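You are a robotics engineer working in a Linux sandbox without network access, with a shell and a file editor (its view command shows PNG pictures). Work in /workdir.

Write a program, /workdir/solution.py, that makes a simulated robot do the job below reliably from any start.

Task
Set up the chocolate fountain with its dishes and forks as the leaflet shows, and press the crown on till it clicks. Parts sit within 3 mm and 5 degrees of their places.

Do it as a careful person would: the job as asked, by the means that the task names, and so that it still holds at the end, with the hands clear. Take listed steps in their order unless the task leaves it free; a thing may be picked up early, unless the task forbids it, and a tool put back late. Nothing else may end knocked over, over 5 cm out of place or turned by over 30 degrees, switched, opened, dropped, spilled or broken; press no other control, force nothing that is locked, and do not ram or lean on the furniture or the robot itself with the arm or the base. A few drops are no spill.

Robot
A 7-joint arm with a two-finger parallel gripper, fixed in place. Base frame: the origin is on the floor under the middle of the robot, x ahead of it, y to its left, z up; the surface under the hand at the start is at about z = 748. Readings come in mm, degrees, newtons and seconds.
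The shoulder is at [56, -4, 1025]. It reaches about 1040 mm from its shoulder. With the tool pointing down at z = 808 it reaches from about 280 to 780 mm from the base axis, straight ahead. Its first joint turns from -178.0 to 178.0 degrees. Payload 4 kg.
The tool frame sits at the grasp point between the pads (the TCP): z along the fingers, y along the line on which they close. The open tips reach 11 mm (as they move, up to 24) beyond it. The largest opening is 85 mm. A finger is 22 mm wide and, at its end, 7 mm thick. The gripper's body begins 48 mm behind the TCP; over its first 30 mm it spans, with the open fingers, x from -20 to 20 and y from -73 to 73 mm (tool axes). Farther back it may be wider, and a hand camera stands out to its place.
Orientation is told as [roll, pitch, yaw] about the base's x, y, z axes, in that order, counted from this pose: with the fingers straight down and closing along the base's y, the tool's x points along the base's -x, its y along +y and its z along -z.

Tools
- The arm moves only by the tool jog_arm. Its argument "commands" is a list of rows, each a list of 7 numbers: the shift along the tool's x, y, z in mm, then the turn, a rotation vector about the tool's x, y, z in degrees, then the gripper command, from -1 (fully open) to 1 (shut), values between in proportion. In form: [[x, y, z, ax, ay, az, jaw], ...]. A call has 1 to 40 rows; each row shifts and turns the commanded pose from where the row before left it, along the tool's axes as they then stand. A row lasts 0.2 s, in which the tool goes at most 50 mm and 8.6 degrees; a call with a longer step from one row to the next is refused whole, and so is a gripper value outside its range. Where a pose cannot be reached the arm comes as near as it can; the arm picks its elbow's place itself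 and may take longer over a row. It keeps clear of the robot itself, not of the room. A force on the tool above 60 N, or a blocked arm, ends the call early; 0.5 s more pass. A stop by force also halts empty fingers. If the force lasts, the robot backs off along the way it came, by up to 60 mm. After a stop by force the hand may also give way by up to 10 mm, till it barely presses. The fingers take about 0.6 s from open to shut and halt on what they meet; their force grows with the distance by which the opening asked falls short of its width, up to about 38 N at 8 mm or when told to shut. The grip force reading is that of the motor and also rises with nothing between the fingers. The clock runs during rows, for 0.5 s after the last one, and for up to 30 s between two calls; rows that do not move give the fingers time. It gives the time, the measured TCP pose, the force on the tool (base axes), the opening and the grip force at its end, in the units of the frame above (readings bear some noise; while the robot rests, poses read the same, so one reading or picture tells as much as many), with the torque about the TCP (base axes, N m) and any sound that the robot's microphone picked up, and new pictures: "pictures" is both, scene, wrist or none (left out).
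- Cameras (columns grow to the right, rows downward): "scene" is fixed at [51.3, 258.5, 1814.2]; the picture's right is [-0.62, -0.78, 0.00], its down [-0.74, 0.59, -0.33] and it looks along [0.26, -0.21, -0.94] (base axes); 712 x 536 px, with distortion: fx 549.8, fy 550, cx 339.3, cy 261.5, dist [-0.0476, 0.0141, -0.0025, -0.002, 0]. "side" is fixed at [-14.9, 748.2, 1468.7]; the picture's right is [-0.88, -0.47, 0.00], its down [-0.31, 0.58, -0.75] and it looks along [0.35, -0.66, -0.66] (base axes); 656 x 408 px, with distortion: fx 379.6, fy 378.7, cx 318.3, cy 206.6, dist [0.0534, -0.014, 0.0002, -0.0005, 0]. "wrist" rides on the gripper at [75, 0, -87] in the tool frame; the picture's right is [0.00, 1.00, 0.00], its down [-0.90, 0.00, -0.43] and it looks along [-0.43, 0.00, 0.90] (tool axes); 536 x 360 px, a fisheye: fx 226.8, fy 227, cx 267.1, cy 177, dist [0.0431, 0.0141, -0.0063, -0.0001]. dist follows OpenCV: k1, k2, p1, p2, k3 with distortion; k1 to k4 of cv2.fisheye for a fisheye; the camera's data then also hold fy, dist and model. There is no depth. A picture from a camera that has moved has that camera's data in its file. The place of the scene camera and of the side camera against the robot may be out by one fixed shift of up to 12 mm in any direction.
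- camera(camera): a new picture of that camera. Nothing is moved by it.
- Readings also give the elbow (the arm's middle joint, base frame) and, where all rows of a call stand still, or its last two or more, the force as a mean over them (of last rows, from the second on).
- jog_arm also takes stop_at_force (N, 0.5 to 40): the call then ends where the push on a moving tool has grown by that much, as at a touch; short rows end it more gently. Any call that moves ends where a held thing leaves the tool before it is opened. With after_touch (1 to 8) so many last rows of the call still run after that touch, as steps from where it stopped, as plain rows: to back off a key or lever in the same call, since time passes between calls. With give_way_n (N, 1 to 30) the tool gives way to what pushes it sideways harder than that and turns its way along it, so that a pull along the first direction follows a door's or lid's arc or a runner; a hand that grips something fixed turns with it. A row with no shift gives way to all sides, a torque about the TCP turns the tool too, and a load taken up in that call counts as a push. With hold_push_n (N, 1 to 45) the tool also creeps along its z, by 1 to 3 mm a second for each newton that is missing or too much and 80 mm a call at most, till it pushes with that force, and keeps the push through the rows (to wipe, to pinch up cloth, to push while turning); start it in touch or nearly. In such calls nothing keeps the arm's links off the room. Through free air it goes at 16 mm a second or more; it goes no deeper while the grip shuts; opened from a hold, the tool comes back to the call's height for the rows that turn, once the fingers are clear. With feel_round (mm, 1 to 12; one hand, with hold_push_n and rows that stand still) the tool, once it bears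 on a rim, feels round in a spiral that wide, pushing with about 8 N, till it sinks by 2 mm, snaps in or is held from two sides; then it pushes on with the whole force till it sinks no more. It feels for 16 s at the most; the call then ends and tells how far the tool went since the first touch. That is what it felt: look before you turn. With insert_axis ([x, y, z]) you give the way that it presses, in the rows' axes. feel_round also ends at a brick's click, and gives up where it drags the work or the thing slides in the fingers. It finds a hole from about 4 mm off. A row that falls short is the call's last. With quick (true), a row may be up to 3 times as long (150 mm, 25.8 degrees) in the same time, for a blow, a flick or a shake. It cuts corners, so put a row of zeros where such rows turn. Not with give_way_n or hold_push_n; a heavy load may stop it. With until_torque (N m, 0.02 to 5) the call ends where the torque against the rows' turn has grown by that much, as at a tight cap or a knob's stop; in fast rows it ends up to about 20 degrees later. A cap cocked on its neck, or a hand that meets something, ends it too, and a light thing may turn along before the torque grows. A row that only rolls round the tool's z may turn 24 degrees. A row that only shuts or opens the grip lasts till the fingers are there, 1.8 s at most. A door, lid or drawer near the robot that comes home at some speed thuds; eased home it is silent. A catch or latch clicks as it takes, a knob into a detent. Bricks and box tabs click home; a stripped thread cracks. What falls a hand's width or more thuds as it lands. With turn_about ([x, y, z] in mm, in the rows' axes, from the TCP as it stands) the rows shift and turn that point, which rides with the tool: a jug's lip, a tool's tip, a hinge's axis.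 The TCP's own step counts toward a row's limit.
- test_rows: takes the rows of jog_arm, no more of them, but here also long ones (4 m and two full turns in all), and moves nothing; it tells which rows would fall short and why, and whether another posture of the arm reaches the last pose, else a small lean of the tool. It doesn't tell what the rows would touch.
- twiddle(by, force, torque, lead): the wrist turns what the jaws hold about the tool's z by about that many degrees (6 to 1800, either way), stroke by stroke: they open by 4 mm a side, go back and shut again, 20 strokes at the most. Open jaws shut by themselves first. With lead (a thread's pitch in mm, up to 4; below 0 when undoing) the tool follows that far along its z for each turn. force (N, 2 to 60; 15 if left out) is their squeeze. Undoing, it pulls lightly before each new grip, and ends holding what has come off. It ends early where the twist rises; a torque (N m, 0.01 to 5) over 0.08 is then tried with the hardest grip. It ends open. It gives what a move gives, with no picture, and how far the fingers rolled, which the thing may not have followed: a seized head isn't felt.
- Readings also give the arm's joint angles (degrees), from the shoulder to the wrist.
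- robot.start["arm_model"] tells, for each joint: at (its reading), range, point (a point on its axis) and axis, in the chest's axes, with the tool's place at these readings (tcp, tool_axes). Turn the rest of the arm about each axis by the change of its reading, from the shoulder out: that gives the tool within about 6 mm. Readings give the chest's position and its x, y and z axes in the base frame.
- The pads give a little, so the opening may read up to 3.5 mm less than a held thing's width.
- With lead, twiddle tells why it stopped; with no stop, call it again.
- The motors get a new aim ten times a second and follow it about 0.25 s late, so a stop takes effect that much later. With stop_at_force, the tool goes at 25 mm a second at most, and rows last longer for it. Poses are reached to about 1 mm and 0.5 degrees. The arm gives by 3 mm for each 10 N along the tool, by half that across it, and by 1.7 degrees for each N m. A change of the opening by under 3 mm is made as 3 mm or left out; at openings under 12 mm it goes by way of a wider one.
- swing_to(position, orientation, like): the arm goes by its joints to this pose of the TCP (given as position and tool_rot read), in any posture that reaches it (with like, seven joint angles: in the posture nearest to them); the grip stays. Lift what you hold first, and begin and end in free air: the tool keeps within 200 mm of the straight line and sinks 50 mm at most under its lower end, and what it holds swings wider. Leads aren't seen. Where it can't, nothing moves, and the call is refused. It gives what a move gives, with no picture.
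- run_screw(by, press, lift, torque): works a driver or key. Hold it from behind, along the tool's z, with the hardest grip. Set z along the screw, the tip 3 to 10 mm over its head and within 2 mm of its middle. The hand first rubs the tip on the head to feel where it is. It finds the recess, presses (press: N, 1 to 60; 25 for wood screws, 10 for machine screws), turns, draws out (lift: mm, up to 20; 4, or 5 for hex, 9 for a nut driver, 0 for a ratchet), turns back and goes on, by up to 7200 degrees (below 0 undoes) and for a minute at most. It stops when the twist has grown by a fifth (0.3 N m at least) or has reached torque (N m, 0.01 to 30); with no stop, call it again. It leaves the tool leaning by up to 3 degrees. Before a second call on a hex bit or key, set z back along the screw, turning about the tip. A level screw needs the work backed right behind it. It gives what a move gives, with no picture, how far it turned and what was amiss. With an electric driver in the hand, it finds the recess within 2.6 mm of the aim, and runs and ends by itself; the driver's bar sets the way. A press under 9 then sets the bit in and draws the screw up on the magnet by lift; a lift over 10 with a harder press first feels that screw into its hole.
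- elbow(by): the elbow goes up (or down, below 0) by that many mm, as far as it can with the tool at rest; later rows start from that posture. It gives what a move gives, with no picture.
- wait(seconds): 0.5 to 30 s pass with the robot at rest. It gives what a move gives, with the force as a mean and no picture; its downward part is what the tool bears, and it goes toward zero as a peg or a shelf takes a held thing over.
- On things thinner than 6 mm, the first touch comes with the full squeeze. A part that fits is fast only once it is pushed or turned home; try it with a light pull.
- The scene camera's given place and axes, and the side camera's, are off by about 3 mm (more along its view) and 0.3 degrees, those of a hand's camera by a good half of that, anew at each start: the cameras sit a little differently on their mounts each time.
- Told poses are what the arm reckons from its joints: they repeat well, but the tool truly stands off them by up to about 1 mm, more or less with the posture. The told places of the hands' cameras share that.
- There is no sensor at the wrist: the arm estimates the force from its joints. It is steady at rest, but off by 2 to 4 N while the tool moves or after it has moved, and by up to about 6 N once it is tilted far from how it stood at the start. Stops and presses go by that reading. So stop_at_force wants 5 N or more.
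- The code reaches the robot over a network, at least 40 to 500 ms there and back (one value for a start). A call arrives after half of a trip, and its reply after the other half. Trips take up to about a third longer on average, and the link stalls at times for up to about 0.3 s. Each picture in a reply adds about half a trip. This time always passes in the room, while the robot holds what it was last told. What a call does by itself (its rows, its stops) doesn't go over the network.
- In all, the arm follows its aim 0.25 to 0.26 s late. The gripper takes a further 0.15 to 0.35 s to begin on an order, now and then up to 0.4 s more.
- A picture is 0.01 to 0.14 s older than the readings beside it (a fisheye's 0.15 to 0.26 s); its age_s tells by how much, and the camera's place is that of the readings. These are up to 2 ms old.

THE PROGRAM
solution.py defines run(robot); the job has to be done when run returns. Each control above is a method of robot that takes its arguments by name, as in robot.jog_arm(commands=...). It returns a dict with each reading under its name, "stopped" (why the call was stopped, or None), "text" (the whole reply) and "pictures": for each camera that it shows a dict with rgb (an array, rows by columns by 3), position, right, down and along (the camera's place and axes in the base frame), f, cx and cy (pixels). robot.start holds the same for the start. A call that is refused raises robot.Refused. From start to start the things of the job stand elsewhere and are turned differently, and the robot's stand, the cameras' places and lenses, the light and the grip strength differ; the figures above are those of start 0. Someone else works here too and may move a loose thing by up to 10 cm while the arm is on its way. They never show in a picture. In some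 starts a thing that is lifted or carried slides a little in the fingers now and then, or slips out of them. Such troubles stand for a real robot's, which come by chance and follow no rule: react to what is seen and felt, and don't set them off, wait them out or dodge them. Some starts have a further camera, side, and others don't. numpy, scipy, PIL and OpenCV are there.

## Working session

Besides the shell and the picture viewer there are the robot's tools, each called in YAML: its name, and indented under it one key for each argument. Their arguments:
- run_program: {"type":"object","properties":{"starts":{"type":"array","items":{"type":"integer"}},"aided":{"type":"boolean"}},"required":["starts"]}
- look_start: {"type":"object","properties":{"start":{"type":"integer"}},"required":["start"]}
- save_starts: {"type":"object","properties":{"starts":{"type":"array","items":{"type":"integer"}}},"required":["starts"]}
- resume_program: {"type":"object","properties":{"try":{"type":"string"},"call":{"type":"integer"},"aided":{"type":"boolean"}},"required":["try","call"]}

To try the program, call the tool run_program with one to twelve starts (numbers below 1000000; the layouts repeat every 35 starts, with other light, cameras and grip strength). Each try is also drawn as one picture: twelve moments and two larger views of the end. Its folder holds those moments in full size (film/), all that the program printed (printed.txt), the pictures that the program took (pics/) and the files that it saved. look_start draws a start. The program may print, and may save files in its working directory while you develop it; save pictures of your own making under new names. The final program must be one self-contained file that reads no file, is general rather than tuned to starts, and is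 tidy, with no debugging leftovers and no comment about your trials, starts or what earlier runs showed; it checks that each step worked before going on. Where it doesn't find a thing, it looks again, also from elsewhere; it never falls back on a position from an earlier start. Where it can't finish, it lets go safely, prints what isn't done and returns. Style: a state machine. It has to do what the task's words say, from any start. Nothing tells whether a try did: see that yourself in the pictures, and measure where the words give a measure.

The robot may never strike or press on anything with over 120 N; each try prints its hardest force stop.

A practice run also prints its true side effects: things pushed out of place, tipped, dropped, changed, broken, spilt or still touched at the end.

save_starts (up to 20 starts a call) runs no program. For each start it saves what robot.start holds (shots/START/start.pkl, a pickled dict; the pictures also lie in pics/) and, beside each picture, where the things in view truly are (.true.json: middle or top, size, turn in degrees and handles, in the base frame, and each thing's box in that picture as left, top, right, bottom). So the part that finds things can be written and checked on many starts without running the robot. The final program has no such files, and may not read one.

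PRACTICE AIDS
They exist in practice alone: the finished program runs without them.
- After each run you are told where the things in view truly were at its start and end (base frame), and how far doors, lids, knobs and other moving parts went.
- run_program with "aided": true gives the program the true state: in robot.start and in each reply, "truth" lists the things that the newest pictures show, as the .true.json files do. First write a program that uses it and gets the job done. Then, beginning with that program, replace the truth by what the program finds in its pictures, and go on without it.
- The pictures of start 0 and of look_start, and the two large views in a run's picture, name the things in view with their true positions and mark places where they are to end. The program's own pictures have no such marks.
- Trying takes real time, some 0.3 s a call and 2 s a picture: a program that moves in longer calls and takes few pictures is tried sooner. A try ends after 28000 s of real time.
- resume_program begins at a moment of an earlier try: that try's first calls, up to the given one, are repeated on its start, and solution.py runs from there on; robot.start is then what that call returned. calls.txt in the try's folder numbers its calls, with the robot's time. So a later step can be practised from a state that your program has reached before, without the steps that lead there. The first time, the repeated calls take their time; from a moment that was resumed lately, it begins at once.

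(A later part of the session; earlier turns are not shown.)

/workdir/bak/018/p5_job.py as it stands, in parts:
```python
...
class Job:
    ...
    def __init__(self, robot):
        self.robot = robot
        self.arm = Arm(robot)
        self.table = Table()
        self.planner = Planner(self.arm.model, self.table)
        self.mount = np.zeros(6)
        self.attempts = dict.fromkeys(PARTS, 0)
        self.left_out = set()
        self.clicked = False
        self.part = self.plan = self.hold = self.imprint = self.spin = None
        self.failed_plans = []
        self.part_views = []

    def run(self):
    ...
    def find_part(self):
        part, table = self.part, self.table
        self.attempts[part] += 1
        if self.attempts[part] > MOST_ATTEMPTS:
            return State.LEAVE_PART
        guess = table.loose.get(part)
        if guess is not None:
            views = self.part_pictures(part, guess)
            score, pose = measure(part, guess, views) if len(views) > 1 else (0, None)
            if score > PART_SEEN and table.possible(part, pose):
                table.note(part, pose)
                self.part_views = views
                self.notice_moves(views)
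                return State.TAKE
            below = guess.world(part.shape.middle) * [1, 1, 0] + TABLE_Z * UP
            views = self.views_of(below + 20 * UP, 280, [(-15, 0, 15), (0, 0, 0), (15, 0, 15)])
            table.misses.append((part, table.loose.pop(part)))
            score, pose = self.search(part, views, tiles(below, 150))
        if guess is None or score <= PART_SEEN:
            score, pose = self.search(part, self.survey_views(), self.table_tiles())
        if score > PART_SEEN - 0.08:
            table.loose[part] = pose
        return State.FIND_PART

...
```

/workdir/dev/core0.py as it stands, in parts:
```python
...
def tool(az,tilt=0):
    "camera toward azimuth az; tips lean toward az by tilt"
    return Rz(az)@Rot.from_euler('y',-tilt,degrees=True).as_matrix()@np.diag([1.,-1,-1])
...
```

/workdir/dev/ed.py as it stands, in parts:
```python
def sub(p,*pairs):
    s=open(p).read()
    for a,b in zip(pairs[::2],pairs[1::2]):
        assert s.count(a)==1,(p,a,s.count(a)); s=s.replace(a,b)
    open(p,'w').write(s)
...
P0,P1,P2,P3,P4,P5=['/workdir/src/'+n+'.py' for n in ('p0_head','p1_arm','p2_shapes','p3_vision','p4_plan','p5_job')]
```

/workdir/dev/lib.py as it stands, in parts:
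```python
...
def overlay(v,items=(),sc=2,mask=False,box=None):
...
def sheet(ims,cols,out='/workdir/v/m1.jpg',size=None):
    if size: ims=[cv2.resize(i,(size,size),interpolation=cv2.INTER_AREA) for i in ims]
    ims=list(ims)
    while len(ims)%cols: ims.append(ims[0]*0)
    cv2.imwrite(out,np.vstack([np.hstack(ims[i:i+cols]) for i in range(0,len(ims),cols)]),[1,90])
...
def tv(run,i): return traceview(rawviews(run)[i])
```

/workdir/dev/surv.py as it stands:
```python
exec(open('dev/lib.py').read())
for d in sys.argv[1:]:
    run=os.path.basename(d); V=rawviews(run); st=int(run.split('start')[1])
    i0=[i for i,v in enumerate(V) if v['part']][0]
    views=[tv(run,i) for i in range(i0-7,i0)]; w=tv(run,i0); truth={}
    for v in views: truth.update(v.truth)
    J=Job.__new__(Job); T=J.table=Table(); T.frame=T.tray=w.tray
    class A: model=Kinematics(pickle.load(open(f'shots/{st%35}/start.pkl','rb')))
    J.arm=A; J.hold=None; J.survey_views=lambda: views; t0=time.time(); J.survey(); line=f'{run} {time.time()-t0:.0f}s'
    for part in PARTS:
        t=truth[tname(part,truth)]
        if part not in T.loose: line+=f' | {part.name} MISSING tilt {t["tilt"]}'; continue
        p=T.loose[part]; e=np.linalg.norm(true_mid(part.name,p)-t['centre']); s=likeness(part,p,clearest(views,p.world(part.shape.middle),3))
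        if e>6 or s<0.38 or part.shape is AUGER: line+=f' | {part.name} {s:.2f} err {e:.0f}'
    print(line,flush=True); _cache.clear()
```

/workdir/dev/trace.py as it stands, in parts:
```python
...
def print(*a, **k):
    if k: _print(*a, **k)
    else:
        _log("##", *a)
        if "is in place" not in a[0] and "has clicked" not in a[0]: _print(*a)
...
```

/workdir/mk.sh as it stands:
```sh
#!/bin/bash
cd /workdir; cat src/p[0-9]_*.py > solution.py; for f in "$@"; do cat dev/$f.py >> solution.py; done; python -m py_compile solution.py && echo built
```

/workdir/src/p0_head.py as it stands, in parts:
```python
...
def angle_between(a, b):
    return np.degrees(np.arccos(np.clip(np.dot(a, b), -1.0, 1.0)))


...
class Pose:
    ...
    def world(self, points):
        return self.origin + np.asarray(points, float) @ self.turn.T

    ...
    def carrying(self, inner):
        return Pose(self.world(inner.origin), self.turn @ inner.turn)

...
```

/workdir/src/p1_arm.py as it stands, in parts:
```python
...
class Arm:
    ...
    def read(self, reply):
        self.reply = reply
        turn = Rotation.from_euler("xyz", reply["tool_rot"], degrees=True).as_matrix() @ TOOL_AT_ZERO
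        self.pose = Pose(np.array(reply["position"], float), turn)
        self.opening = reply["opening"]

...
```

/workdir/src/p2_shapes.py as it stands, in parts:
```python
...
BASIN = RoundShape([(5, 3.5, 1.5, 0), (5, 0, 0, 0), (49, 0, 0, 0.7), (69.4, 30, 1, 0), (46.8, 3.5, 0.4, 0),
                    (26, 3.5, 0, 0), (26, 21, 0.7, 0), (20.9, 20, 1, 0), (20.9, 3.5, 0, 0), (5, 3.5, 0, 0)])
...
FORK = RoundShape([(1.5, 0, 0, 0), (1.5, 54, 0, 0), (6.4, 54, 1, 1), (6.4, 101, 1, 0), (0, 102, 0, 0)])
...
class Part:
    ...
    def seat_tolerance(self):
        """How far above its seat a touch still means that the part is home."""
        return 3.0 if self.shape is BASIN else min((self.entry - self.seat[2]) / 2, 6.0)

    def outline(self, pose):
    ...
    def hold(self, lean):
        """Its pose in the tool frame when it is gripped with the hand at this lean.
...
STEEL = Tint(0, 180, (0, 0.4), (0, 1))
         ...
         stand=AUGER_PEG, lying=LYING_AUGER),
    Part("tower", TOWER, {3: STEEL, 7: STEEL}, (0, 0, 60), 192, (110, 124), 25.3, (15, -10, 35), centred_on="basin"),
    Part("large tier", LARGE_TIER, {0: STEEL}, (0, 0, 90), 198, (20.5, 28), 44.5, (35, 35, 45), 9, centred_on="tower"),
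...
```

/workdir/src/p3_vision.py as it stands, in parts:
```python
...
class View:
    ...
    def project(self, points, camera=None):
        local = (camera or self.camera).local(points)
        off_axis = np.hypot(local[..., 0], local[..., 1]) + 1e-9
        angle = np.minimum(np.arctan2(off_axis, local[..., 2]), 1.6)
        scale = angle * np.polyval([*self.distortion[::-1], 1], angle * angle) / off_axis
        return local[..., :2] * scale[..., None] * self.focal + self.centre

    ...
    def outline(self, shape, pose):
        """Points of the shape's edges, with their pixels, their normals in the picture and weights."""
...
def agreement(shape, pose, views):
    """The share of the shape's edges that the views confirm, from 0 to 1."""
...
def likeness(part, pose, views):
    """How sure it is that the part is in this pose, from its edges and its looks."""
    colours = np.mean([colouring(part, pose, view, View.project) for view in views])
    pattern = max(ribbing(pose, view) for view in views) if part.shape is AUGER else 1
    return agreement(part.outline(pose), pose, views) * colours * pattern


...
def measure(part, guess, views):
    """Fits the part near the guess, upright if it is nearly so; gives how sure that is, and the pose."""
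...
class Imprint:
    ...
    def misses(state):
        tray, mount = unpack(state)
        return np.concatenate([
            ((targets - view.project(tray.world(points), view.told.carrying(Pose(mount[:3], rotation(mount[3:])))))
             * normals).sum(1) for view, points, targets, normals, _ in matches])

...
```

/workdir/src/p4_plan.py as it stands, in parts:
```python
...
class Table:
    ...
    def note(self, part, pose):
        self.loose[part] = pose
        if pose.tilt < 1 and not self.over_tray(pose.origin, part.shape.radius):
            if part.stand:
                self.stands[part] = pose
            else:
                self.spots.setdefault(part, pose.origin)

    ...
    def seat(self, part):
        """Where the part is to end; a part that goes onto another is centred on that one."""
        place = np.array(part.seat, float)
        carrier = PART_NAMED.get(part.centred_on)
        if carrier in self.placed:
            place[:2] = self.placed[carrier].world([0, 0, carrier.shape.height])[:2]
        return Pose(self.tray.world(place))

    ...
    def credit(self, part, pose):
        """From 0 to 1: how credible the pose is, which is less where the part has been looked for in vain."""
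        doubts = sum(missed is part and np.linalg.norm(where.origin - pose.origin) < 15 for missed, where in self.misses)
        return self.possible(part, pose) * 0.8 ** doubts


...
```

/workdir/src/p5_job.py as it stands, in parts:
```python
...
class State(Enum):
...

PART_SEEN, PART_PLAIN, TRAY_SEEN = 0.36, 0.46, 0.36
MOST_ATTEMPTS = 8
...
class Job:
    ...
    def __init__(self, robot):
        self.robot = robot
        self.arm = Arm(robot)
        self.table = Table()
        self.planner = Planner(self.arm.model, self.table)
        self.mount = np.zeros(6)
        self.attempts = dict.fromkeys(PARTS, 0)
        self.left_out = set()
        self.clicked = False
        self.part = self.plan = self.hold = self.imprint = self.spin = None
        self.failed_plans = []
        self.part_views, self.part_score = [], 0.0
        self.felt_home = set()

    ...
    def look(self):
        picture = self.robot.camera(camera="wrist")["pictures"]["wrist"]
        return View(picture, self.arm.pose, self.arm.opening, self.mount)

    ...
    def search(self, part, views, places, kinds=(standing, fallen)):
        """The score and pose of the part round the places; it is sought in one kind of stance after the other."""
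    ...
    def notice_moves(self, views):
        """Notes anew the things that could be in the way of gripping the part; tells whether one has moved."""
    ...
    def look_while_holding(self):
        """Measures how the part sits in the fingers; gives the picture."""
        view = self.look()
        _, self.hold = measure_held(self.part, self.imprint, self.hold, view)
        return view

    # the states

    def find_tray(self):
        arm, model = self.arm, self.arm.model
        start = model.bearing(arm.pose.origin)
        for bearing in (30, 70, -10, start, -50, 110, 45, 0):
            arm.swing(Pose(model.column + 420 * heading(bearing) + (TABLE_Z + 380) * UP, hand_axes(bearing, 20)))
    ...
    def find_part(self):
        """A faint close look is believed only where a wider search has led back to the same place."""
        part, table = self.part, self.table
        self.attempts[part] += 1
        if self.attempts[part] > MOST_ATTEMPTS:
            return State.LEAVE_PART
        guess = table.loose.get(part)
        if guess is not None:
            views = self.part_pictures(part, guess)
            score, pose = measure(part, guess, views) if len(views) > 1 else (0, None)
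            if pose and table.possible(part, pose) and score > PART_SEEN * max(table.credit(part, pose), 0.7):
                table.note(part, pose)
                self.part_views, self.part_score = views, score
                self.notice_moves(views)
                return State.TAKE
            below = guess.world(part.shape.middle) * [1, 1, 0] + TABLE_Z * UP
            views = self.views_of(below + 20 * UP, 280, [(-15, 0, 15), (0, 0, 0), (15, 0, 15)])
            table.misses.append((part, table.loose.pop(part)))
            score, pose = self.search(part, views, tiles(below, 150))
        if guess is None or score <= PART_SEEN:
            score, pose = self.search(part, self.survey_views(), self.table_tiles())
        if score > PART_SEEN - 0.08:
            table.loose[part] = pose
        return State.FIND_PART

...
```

```bash
cd /workdir && python - <<'E'
exec(open('dev/lib.py').read())
v=tv('020_start222',29); print([n for n in v.truth if 'fork' in n])
E
grep -h "measure.*ERR" runs/0{18,20}*/trace.txt | python -c "
import sys,re
import numpy as np
for l in sys.stdin:
    m=re.search(r'ERR \[([^\]]*)\]',l); e=np.array(m[1].split(),float)
    if 45<np.linalg.norm(e[:2])<60: print(l.strip())
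" | head; cat dev/ed.py; python dev/sum.py runs/020* 2>&1 | cut -c1-200 | sed -n 60,140p
```

```text
['blue dipping fork', 'green dipping fork', 'orange dipping fork', 'purple dipping fork']
measure 0.71 [70. 74.] [  2.  -91.2  21. ] tilt 88.4 ERR [-45.6 -25.3   2.4] truetilt 90
measure 0.73 [73. 73.] [  2.3 -90.9  21.8] tilt 89.3 ERR [-45.5 -24.8   2.4] truetilt 90
measure 0.72 [70. 74.] [  2.  -91.3  22.4] tilt 89.3 ERR [-45.5 -25.2   3. ] truetilt 90
measure 0.69 [64. 74.] [  2.4 -91.3  21.8] tilt 89.6 ERR [-45.2 -25.    2.1] truetilt 90
measure 0.73 [72. 74.] [  2.3 -91.1  22.7] tilt 89.9 ERR [-45.4 -25.    2.8] truetilt 90
measure 0.74 [73. 76.] [  1.9 -90.8  22.3] tilt 90.0 ERR [-45.8 -25.1   2.3] truetilt 90
def sub(p,*pairs):
    s=open(p).read()
    for a,b in zip(pairs[::2],pairs[1::2]):
        assert s.count(a)==1,(p,a,s.count(a)); s=s.replace(a,b)
    open(p,'w').write(s)
def between(p,a,b,new):
    s=open(p).read(); i=s.index(a); j=s.index(b,i+1) if b else len(s); open(p,'w').write(s[:i]+new+s[j:])
P0,P1,P2,P3,P4,P5=['/workdir/src/'+n+'.py' for n in ('p0_head','p1_arm','p2_shapes','p3_vision','p4_plan','p5_job')]
 v3 tray True 0.66 [325.9 380.9 747. ] 45.0 ERR [-2.3 -1.4 -1. ]
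FIND_TRAY  -> SURVEY t=20 call 9 cpu 1 J3 -21.2
 v50 seated middle tier 0.31 [ -1.   -1.  124.2] tilt 0.0 ERR [-0.  -1.5  1. ] truetilt 0
CHECK middle tier -> NEXT_PART t=404 call 183 cpu 77 J3 -6.3
 v60 measure 0.49 [48. 50.] [-164.  -468.8    3.6] tilt 0.0 ERR [-0.7 -0.3  3.6] truetilt 0
FIND_PART crown -> TAKE t=477 call 220 cpu 85 J3 8.6
 v61 measure 0.46 [47. 49. 42.] [-164.  -468.9    3.9] tilt 0.0 ERR [-0.6 -0.4  3.9] truetilt 0
TAKE crown -> CARRY t=501 call 230 cpu 89 J3 10.5
 v111 held 0.41 foot change [-0.1 -0.   6.4] swing 0.0 ERR [0.1 0.1 6.9] truetilt 1
CARRY blue fork -> INSERT t=863 call 423 cpu 101 J3 -13.8
 v112 held 0.41 foot change [-0.1 -0.   0. ] swing 0.0 ERR [0.1 0.6 6.8] truetilt 1
 v touches 18
INSERT blue fork -> CHECK t=1013 call 531 cpu 101 J3 -15.6
 v133 seated fudge dish 0.38 [-127.3  -96.     7.7] tilt 0.0 ERR [-2.3 -2.3  0. ] truetilt 0
 v133 seated purple fork 0.30 [ -52.4 -109.1   16. ] tilt 0.0 ERR [-0.1 -2.7 -1. ] truetilt 2
FINAL_CHECK purple fork -> FINISH t=1137 call 603 cpu 104 J3 -14.6
== runs/020_start222
 v3 tray True 0.65 [330.5 525.8 749.1] 45.0 ERR [2.2 2.6 1.1]
 v3 tray True 0.69 [325.9 525.7 749.4] 45.0 ERR [-2.4  2.4  1.4]
 v3 tray True 0.67 [323.7 523.3 748.6] 45.0 ERR [-4.6 -0.   0.6]
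FIND_TRAY  -> SURVEY t=20 call 9 cpu 1 J3 -18.4
 v29 measure 0.35 [43. 53. 10.] [-204.  -125.     1.4] tilt 0.0 ERR [-0.1 -0.8  1.4] truetilt 0
TAKE tower -> FIND_PART t=200 call 92 cpu 57 J3 3.4
 v32 measure 0.30 [36. 48. 10.] [-204.  -125.1    1.2] tilt 0.0 ERR [-0.  -0.9  1.2] truetilt 0
TAKE tower -> FIND_PART t=218 call 101 cpu 62 J3 6.0
 v35 measure 0.34 [41. 50. 11.] [-204.  -125.2    1.3] tilt 0.0 ERR [ 0.  -1.   1.3] truetilt 0
TAKE tower -> FIND_PART t=237 call 110 cpu 68 J3 2.9
 v38 measure 0.32 [39. 47. 11.] [-204.  -125.2    0.9] tilt 0.0 ERR [ 0.  -1.   0.9] truetilt 0
TAKE tower -> FIND_PART t=256 call 119 cpu 73 J3 5.6
 v41 measure 0.32 [38. 48. 11.] [-204.2 -125.1    1.1] tilt 0.0 ERR [-0.1 -1.   1.1] truetilt 0
TAKE tower -> FIND_PART t=275 call 128 cpu 79 J3 2.4
 v44 measure 0.31 [36. 46. 11.] [-204.1 -125.2    1.3] tilt 0.0 ERR [-0.  -0.9  1.3] truetilt 0
TAKE tower -> FIND_PART t=294 call 137 cpu 85 J3 -0.4
 v47 measure 0.34 [44. 52. 10.] [-203.9 -125.1    1.2] tilt 0.0 ERR [ 0.  -0.8  1.2] truetilt 0
TAKE tower -> FIND_PART t=314 call 146 cpu 91 J3 1.3
 v50 measure 0.32 [39. 47. 10.] [-204.  -125.     1.4] tilt 0.0 ERR [-0.1 -0.8  1.4] truetilt 0
TAKE tower -> FIND_PART t=333 call 155 cpu 98 J3 -1.5
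FIND_PART tower -> LEAVE_PART t=333 call 155 cpu 98 J3 -1.5
LEAVE_PART tower -> NEXT_PART t=333 call 155 cpu 98 J3 -1.5
 v77 measure 0.39 [79. 80.  0.] [-135.5 -332.7   12.5] tilt 0.0 ERR [ 65.6 -68.3   0.8] truetilt 0
TAKE strawberry dish -> FIND_PART t=503 call 255 cpu 105 J3 2.1
 v79 measure 0.00 [0. 0.] [-135.8 -332.8   12.5] tilt 0.0 ERR [ 65.4 -68.6   0.8] truetilt 0
FIND_PART strawberry dish -> FIND_PART t=517 call 266 cpu 107 J3 -3.8
== runs/020_start225
 v3 tray True 0.67 [453.   37.8 744.9] 0.1 ERR [ 1.  -0.3 -3.1]
 v3 tray True 0.61 [451.6  38.6 744.6] 0.1 ERR [-0.4  0.6 -3.4]
FIND_TRAY  -> SURVEY t=21 call 8 cpu 1 J3 -11.7
 v50 seated middle tier 0.33 [  0.6  -0.7 124.3] tilt 0.0 ERR [-0.  -0.2  1.1] truetilt 0
CHECK middle tier -> NEXT_PART t=380 call 184 cpu 77 J3 9.1
 v61 measure 0.48 [40. 59. 45.] [  58.9 -390.7   15.1] tilt 0.0 ERR [ 0.3 -0.9  3.1] truetilt 0
TAKE crown -> CARRY t=466 call 232 cpu 91 J3 15.5
 v touches 3
INSERT crown -> CHECK t=495 call 250 cpu 91 J3 1.2
 v71 held 0.73 foot change [-1.1 -0.3 -4.4] swing 0.5 ERR [-0.9  0.1 -1.4] truetilt 1
CARRY fudge dish -> INSERT t=542 call 279 cpu 93 J3 8.7
 v79 held 0.64 foot change [-2.7 -0.6 -1.2] swing 1.8 ERR [-1.3 -1.7 -0.9] truetilt 0
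CARRY banana dish -> INSERT t=598 call 311 cpu 96 J3 -16.2
 v80 held 0.76 foot change [2.6 0.2 1.8] swing 2.4 ERR [ 0.6 -0.   0.9] truetilt 1
INSERT banana dish -> CHECK t=608 call 317 cpu 96 J3 -15.4
 v95 held 0.77 foot change [-1.9 -0.1  5.1] swing 0.6 ERR [-0.8 -1.2 -0.6] truetilt 1
CARRY strawberry dish -> INSERT t=708 call 373 cpu 103 J3 -16.3
 v130 seated purple fork 0.32 [ -52.3 -107.1   16.9] tilt 0.0 ERR [-0.3  0.7 -0.1] truetilt 1
CHECK purple fork -> NEXT_PART t=941 call 512 cpu 108 J3 10.1
 v133 seated blue fork 0.34 [-52.1 107.4  15.9] tilt 0.0 ERR [-0.3 -1.2 -1.1] truetilt 1
 v133 seated purple fork 0.00 None
 v135 seated purple fork 0.33 [ -52.5 -107.1   16.8] tilt 0.0 ERR [-0.5  0.5 -0.2] truetilt 1
FINAL_CHECK purple fork -> FINISH t=956 call 523 cpu 109 J3 13.1
== runs/020_start228
 v10 search fudge dish 0.36 [-131.9 -267.3   17.9] tilt 0.0 ERR [2.4 2.1 6.2] truetilt 0
SURVEY  -> NEXT_PART t=42 call 24 cpu 44 J3 23.4
 v50 seated middle tier 0.27 [ -2.   -0.4 123.7] tilt 0.0 ERR [ 0.4 -0.2  0.5] truetilt 0
CHECK middle tier -> NEXT_PART t=370 call 172 cpu 78 J3 -7.5
 v58 seated small tier 0.35 [ -1.9  -0.5 156.6] tilt 0.0 ERR [ 0.4 -0.1  0.9] truetilt 0
CHECK small tier -> NEXT_PART t=430 call 202 cpu 87 J3 -7.7
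 v60 measure 0.39 [39. 39.] [  59.5 -390.3   11.9] tilt 0.0 ERR [ 0.6 -0.  -0.1] truetilt 0
FIND_PART crown -> TAKE t=439 call 208 cpu 87 J3 12.5
 v61 measure 0.38 [37. 37. 38.] [  59.4 -390.    12.2] tilt 0.0 ERR [0.3 0.  0.2] truetilt 0
TAKE crown -> CARRY t=458 call 218 cpu 91 J3 3.0
 v64 held 0.39 foot change [ 0.2 -0.1 -0.2] swing 0.1 ERR [0.  0.1 0.3] truetilt 0
INSERT crown -> CHECK t=479 call 228 cpu 92 J3 -7.2
 v133 seated fudge dish 0.33 [-125.8  -97.5    7.8] tilt 0.0 ERR [ 1.5 -1.4  0.1] truetilt 0
```

```bash
cd /workdir && cat > /tmp/a.py <<'E'
exec(open('dev/lib.py').read())
ims=[]
for i in (110,111,112):
    v=tv('020_start219',i); print(v.hold and v.hold.origin, v.part.name)
    h=tv('020_start219',110).hold
    p=v.tool.carrying(h); c=v.project(p.world([0,0,70]))
    ims.append(overlay(v,[(FORK,p)],sc=4,mask=True,box=(c,60))); ims.append(overlay(v,[],sc=4,box=(c,60)))
sheet(ims[::2]+ims[1::2],3)
E
python /tmp/a.py; grep -n -A12 "view 110 " runs/020_start219/trace.txt | cut -c1-170
```

```text
[-5.34  0.   94.18] blue fork
[-5.34  0.   94.18] blue fork
[-4.97  0.01 87.82] blue fork
404:  view 110 call 418
405-TAKE blue fork -> CARRY t=850 call 419 cpu 100 J3 8.7
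406-  view 111 call 423
407-  held 0.41 foot change [-0.1 -0.   6.4] swing 0.0 ERR [0.1 0.1 6.9] truetilt 1
408-  tray True 0.62 [327.8 381.3 748.5] 45.1 ERR [-0.4 -1.   0.5]
409-CARRY blue fork -> INSERT t=863 call 423 cpu 101 J3 -13.8
410-  jog 424 {'stop_at_force': 8} [-54.2 105.6 166.7] tilt 175.3 F [-2.1, 0.4, -1.4] w 12.8  
411-  view 112 call 425
412-  held 0.41 foot change [-0.1 -0.   0. ] swing 0.0 ERR [0.1 0.6 6.8] truetilt 1
413-  tray True 0.62 [327.7 381.2 748.5] 45.0 ERR [-0.6 -1.1  0.5]
414-  jog 427 {'stop_at_force': 8} [-53.3 107.1 112.2] tilt 174.9 F [0.5, -0.1, 0.0] w 12.8 stopped in row 13: the force on the tool changed by as much  
415-  jog 433 {'stop_at_force': 8} [-53.  106.4 112.6] tilt 175.4 F [-2.1, 2.7, -0.3] w 12.8 stopped in row 3: the force on the tool changed by as much a 
416-  jog 439 {'stop_at_force': 8} [-53.8 106.8 112.6] tilt 175.3 F [1.8, 2.1, -0.7] w 12.8 stopped in row 3: the force on the tool changed by as much a 
```

View /workdir/v/m1.jpg

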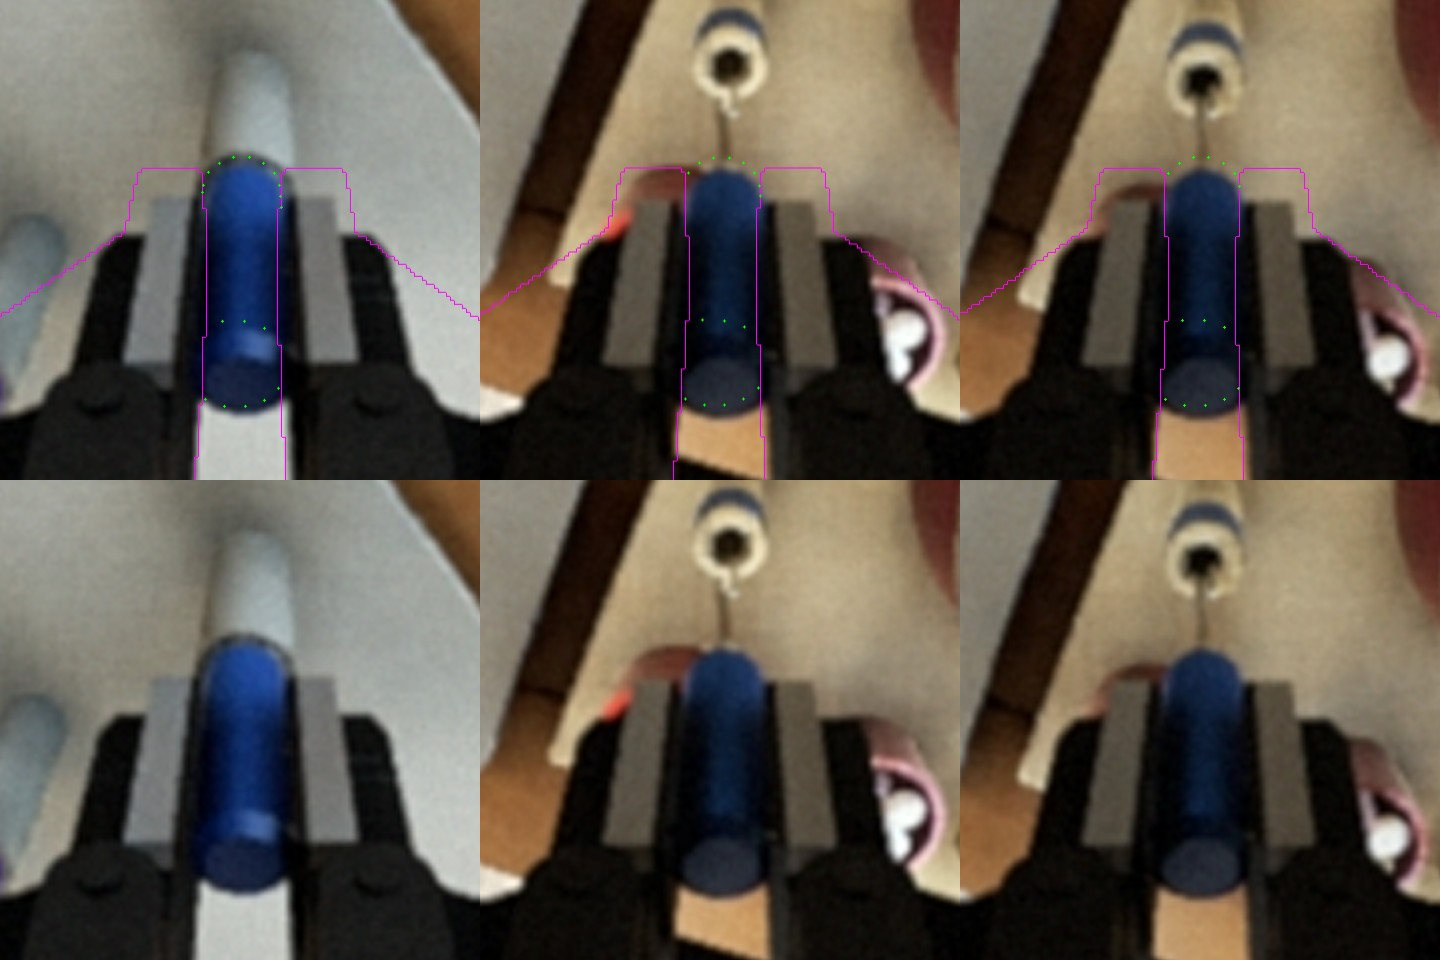

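```bash
cd /workdir && grep -n -B26 -A26 "fudge dish is not seated" runs/020_start166/trace.txt | cut -c1-190; grep -h "^TAKE.*FIND_PART" runs/0{16,18,20}*/trace.txt | wc -l
```

```text
279-  measure 0.73 [73. 72. 74.] [-135.4 -267.3   13.3] tilt 0.0 ERR [-0.4  0.6  1.6] truetilt 0
280-  jog 316 {'stop_at_force': 8} [-136.2 -266.6   49.9] tilt 175.1 F [-1.8, 1.9, 0.9] w 64.0  
281-  grip 47.4 41.6
282-  view 78 call 318
283-TAKE fudge dish -> CARRY t=617 call 319 cpu 95 J3 10.6
284-  view 79 call 322
285-  held 0.73 foot change [-1.2 -0.2  0.8] swing 1.4 ERR [-0.8 -0.2 -1.1] truetilt 0
286-  tray True 0.67 [398.1 382.9 748.7] 45.1 ERR [-0.1  0.6  0.7]
287-CARRY fudge dish -> INSERT t=622 call 322 cpu 95 J3 -2.9
288-  jog 323 {'stop_at_force': 8} [-126.8  -95.9   61.2] tilt 173.7 F [-0.7, 0.4, -0.4] w 46.7  
289-  view 80 call 324
290-  held 0.76 foot change [-0.2  0.1 -0.1] swing 0.3 ERR [-0.9 -0.3 -1.7] truetilt 1
291-  tray True 0.65 [398.1 382.8 748.7] 45.1 ERR [-0.1  0.5  0.7]
292-  jog 326 {'stop_at_force': 8} [-126.2  -95.7   49.2] tilt 173.5 F [-2.0, -0.2, 2.0] w 46.7 stopped in row 5: the force on the tool changed by as much a 
293-INSERT fudge dish -> CHECK t=633 call 328 cpu 96 J3 -3.9
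294-  view 81 call 331
295-  view 82 call 334
296-  tray True 0.67 [397.6 382.9 748.3] 45.1 ERR [-0.6  0.5  0.3]
297-  measure 0.64 [57. 70.] [-121.5  -95.4   12.4] tilt 9.0 ERR [-0.8  1.2  1.4] truetilt 9
298-  seated fudge dish 0.00 None
299-  elbow 336 [13.4, 23.4, -22.9, 116.0, 8.3, 39.2, 44.7] -> [13.4, 23.4, -22.9, 116.0, 8.3, 39.2, 44.7] dt 1.1 moved [-0.1 -0.2 -0.2]
300-  view 83 call 337
301-  view 84 call 339
302-  tray True 0.67 [397.8 382.9 748.3] 45.1 ERR [-0.5  0.6  0.3]
303-  measure 0.61 [58. 68. 55. 63.] [-121.5  -95.3   12.2] tilt 9.1 ERR [-0.6  1.3  1.2] truetilt 9
304-  seated fudge dish 0.00 None
305:## The fudge dish is not seated.
306-CHECK fudge dish -> FIND_PART t=651 call 339 cpu 96 J3 8.7
307-  view 85 call 341
308-  view 86 call 343
309-  measure 0.62 [54. 69.] [-121.3  -95.5   13. ] tilt 9.2 ERR [-0.5  1.2  2. ] truetilt 9
310-FIND_PART fudge dish -> TAKE t=658 call 343 cpu 96 J3 -14.9
311-  plan Plan(lean=5, spin=np.float64(0.0), opening=64, rest=None) [37.5 14.1  1.1]
312-  view 87 call 347
313-  measure 0.63 [55. 67. 67.] [-121.4  -95.6   12.9] tilt 9.3 ERR [-0.5  1.2  2. ] truetilt 9
314-  jog 349 {'stop_at_force': 8} [-128.6  -95.3   50.8] tilt 165.7 F [-0.1, 1.0, 0.9] w 64.3  
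315-  grip 46.7 42.1
316-  view 88 call 351
317-TAKE fudge dish -> CARRY t=673 call 352 cpu 97 J3 -9.8
318-  view 89 call 355
319-  held 0.74 foot change [ 0.   0.2 -0.1] swing 0.2 ERR [-1.  -0.1  0.7] truetilt 1
320-  tray True 0.68 [397.9 383.  748.6] 45.1 ERR [-0.3  0.6  0.6]
321-CARRY fudge dish -> INSERT t=676 call 355 cpu 97 J3 -12.4
322-  jog 356 {'stop_at_force': 8} [-126.2  -95.9   62. ] tilt 174.7 F [-0.9, -0.1, 0.7] w 46.7  
323-  view 90 call 357
324-  held 0.83 foot change [ 0.1 -0.1  0.3] swing 0.1 ERR [-0.7  0.3  1.2] truetilt 1
325-  tray True 0.68 [398.2 383.  748.8] 45.1 ERR [-0.   0.6  0.8]
326-  jog 359 {'stop_at_force': 8} [-126.5  -96.1   48.1] tilt 174.8 F [-2.9, -0.6, 1.7] w 46.7 stopped in row 5: the force on the tool changed by as much a 
327-INSERT fudge dish -> CHECK t=687 call 361 cpu 97 J3 -12.0
328-  view 91 call 364
329-  view 92 call 367
330-  tray True 0.66 [397.9 382.7 748.5] 45.1 ERR [-0.4  0.4  0.5]
331-  measure 0.64 [59. 69.] [-125.1  -95.9    9.8] tilt 0.0 ERR [-0.5  0.4  2.1] truetilt 0
33
```

```bash
cd /workdir && mkdir -p bak/020 && cp src/*.py bak/020/ && python - <<'E'
exec(open('dev/ed.py').read())
sub(P2,'{3: STEEL, 7: STEEL}','{7: STEEL, 8: STEEL}',
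'''        return 3.0 if self.shape is BASIN else min((self.entry - self.seat[2]) / 2, 6.0)
''','''        return {BASIN: 3.0, FORK: 15.0}.get(self.shape, min((self.entry - self.seat[2]) / 2, 6.0))
''')
sub(P5,'PART_SEEN, PART_PLAIN, TRAY_SEEN = 0.36, 0.46, 0.36','PART_STILL_THERE, PART_SEEN, PART_PLAIN, TRAY_SEEN = 0.27, 0.36, 0.46, 0.36',
'''        self.part_views, self.part_score = [], 0.0
''','''        self.part_views = []
''',
'''                self.part_views, self.part_score = views, score
''','''                self.part_views = views
''',
'''        view = self.look()
        _, seen = measure(part, pose, self.part_views + [view])
        if (likeness(part, seen, [view]) < 0.6 * min(self.part_score, PART_PLAIN)
                or angle_between(seen.axis, pose.axis) > 8 or self.notice_moves([view])):
            return State.FIND_PART
''','''        view = self.look()
        self.part_views.append(view)
        _, seen = measure(part, pose, self.part_views)
        if agreement(part.outline(seen), seen, [view]) < PART_STILL_THERE * table.credit(part, pose):
            table.misses.append((part, pose))
            return State.FIND_PART
        if self.notice_moves([view]) or angle_between(seen.axis, pose.axis) > 8:
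            table.note(part, seen)
            return State.TAKE if len(self.part_views) < 5 else State.FIND_PART
''')
E
./mk.sh trace && for r in 020_start222 020_start219 020_start211; do python dev/surv.py runs/$r & done; wait; cat src/p1_arm.py
```

```text
built
020_start211 64s | auger 0.62 err 2
020_start222 65s | auger 0.62 err 1
020_start219 68s | auger 0.63 err 1

# ---------------------------------------------------------------- the arm

class Kinematics:
    """Tells which poses the arm reaches with its elbow up, from the robot's own arm model."""

    FREE = [0, 1, 3, 4, 5, 6]

    def __init__(self, start):
        model = start["arm_model"]
        origin, chest = np.array(start["chest position"]), np.array(start["chest axes"]).T
        self.rest = np.array(model["at"])
        self.limits = np.array(model["range"]) + [3.0, -3.0]
        self.limits[3, 0] += 7.0
        self.points = np.array(model["point"]) @ chest.T + origin
        self.axes = unit(np.array(model["axis"]) @ chest.T)
        self.tcp = chest @ model["tcp"] + origin
        self.tool = chest @ np.array(model["tool_axes"]).T
        self.column = self.points[0] * [1, 1, 0]

    def bearing(self, point):
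        return azimuth(point - self.column)

    def radius(self, point):
        return flat_distance(point, self.column)

    def twist(self, pose):
        """How far the camera's side of the hand is turned from pointing away from the column."""
        return wrapped(hand_angles(pose.turn)[0] - self.bearing(pose.origin))

    def forward(self, joints):
        turn, shift, points, axes = np.eye(3), np.zeros(3), [], []
        for point, axis, angle in zip(self.points, self.axes, joints - self.rest):
            points.append(turn @ point + shift)
            axes.append(turn @ axis)
            step = rotation(axis * angle)
            shift, turn = shift + turn @ (point - step @ point), turn @ step
        return turn @ self.tcp + shift, turn @ self.tool, np.array(points), np.array(axes)

    def solve(self, pose):
        """Joint angles for the tool's pose, or None where it is out of reach."""
        joints = np.array([self.bearing(pose.origin), 35, 0, 80, 0, 60, np.clip(self.twist(pose), -160, 160)], float)
        for _ in range(30):
            tcp, tool, points, spins = self.forward(joints)
            error = np.r_[(pose.origin - tcp) / 300, cv2.Rodrigues(pose.turn @ tool.T)[0].ravel()]
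            if np.linalg.norm(error) < 2e-3:
                return joints
            jacobian = np.vstack([np.cross(spins, tcp - points).T / 300, spins.T])[:, self.FREE]
            step = np.degrees(np.linalg.solve(jacobian.T @ jacobian + 0.002 * np.eye(6), jacobian.T @ error))
            joints[self.FREE] += step * min(1.0, 25 / np.abs(step).max())
            joints = np.clip(joints, *self.limits.T)
        return None

    def reaches(self, *poses):
        return all(self.solve(pose) is not None for pose in poses)

    def wrist_bent(self, pose):
        """Whether the arm reaches the pose with its wrist bent enough not to turn over on the way on."""
        joints = self.solve(pose)
        return joints is not None and joints[5] > 18

    def arc(self, start, end):
        """Poses from start to end that go round the arm's column and never wind the wrist up."""
        first, last = (np.array([self.bearing(pose.origin), self.radius(pose.origin), pose.origin[2],
                                 self.twist(pose), *hand_angles(pose.turn)[1:]]) for pose in (start, end))
        count = int(max(np.linalg.norm(end.origin - start.origin) / 30, np.abs(last - first)[3:].max() / 7)) + 1
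        return [Pose(self.column + radius * heading(bearing) + z * UP, hand_axes(bearing + twist, lean, roll))
                for bearing, radius, z, twist, lean, roll in np.linspace(first, last, count + 1)[1:]]


class Arm:
    """Moves the tool through poses of the base frame and keeps the newest readings."""

    def __init__(self, robot):
        self.robot = robot
        self.model = Kinematics(robot.start)
        self.jaw = -1.0
        self.read(robot.start)
        self.aim = self.pose

    def read(self, reply):
        self.reply = reply
        turn = Rotation.from_euler("xyz", reply["tool_rot"], degrees=True).as_matrix() @ TOOL_AT_ZERO
        self.pose = Pose(np.array(reply["position"], float), turn)
        self.opening = reply["opening"]

    def jog(self, rows, **options):
        self.read(self.robot.jog_arm(commands=[[*row, self.jaw] for row in rows], pictures="none", **options))

    def stay(self, rows, **options):
        self.jog([[0] * 6] * rows, **options)

    def is_at(self, pose):
        return (np.linalg.norm(self.pose.origin - pose.origin) < 5
                and np.linalg.norm(rotation_vector(self.pose.turn.T @ pose.turn)) < 3)

    def is_blocked(self):
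        return bool(self.reply["stopped"]) or np.linalg.norm(self.reply["force"]) > 9

    def follow(self, poses, step=40.0, **options):
        """Goes through the poses at `step` mm a row; tells whether it got to the last one."""
        rows, stations = [], []
        for pose in poses:
            shift, turn = pose.origin - self.aim.origin, rotation_vector(self.aim.turn.T @ pose.turn)
            count = int(max(np.linalg.norm(shift) / step, np.linalg.norm(turn) / 8)) + 1
            for i in range(count):
                local = (self.aim.turn @ rotation(turn * i / count)).T @ shift / count
                rows.append([*local.tolist(), *(turn / count).tolist()])
                stations.append(Pose(self.aim.origin + shift * (i + 1) / count,
                                     self.aim.turn @ rotation(turn * (i + 1) / count)))
            self.aim = pose
        if not options:
            rows.append([0] * 6)
            stations.append(self.aim)
        for first in range(0, len(rows), 40):
            self.jog(rows[first:first + 40], **options)
            if self.reply["stopped"] or not self.is_at(stations[first:first + 40][-1]):
                self.aim = self.pose
                return False
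        return True

    def move(self, pose, **options):
        return self.follow([pose], **options)

    def feel_to(self, pose, force=8):
        """Goes slowly to the pose, or as far as a first touch."""
        return self.move(pose, step=5, stop_at_force=force)

    def settle(self, pose):
        """Corrects the aim until the measured pose is the wanted one."""
        for _ in range(4):
            error = rotation_vector(self.aim.turn.T @ self.pose.turn)
            self.aim = Pose((self.aim.origin + self.pose.origin) / 2, self.aim.turn @ rotation(error / 2))
            if not self.move(pose, step=15):
                return False
            if flat_distance(self.pose.origin, pose.origin) < 0.5:
                break
        return True

    def grip(self, opening):
        self.jaw = float(np.clip(1 - 2 * opening / 85, -1, 1))
        self.stay(4)

    def lift_elbow(self):
        """Takes the elbow back to its highest place, from which it drifts in long moves."""
        if abs(self.reply["joint angles"][2]) > 20:
            self.read(self.robot.elbow(by=150))

    def swing(self, pose):
        """Goes to the pose by the joints, which also puts the elbow back in its usual place."""
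        joints = self.model.solve(pose)
        if joints is None:
            return False
        angles = Rotation.from_matrix(pose.turn @ TOOL_AT_ZERO).as_euler("xyz", degrees=True)
        try:
            self.read(self.robot.swing_to(position=pose.origin.tolist(), orientation=angles.tolist(),
                                          like=joints.tolist()))
        except self.robot.Refused:
            return False
        self.aim = self.pose
        return not self.reply["stopped"] and self.is_at(pose)
```

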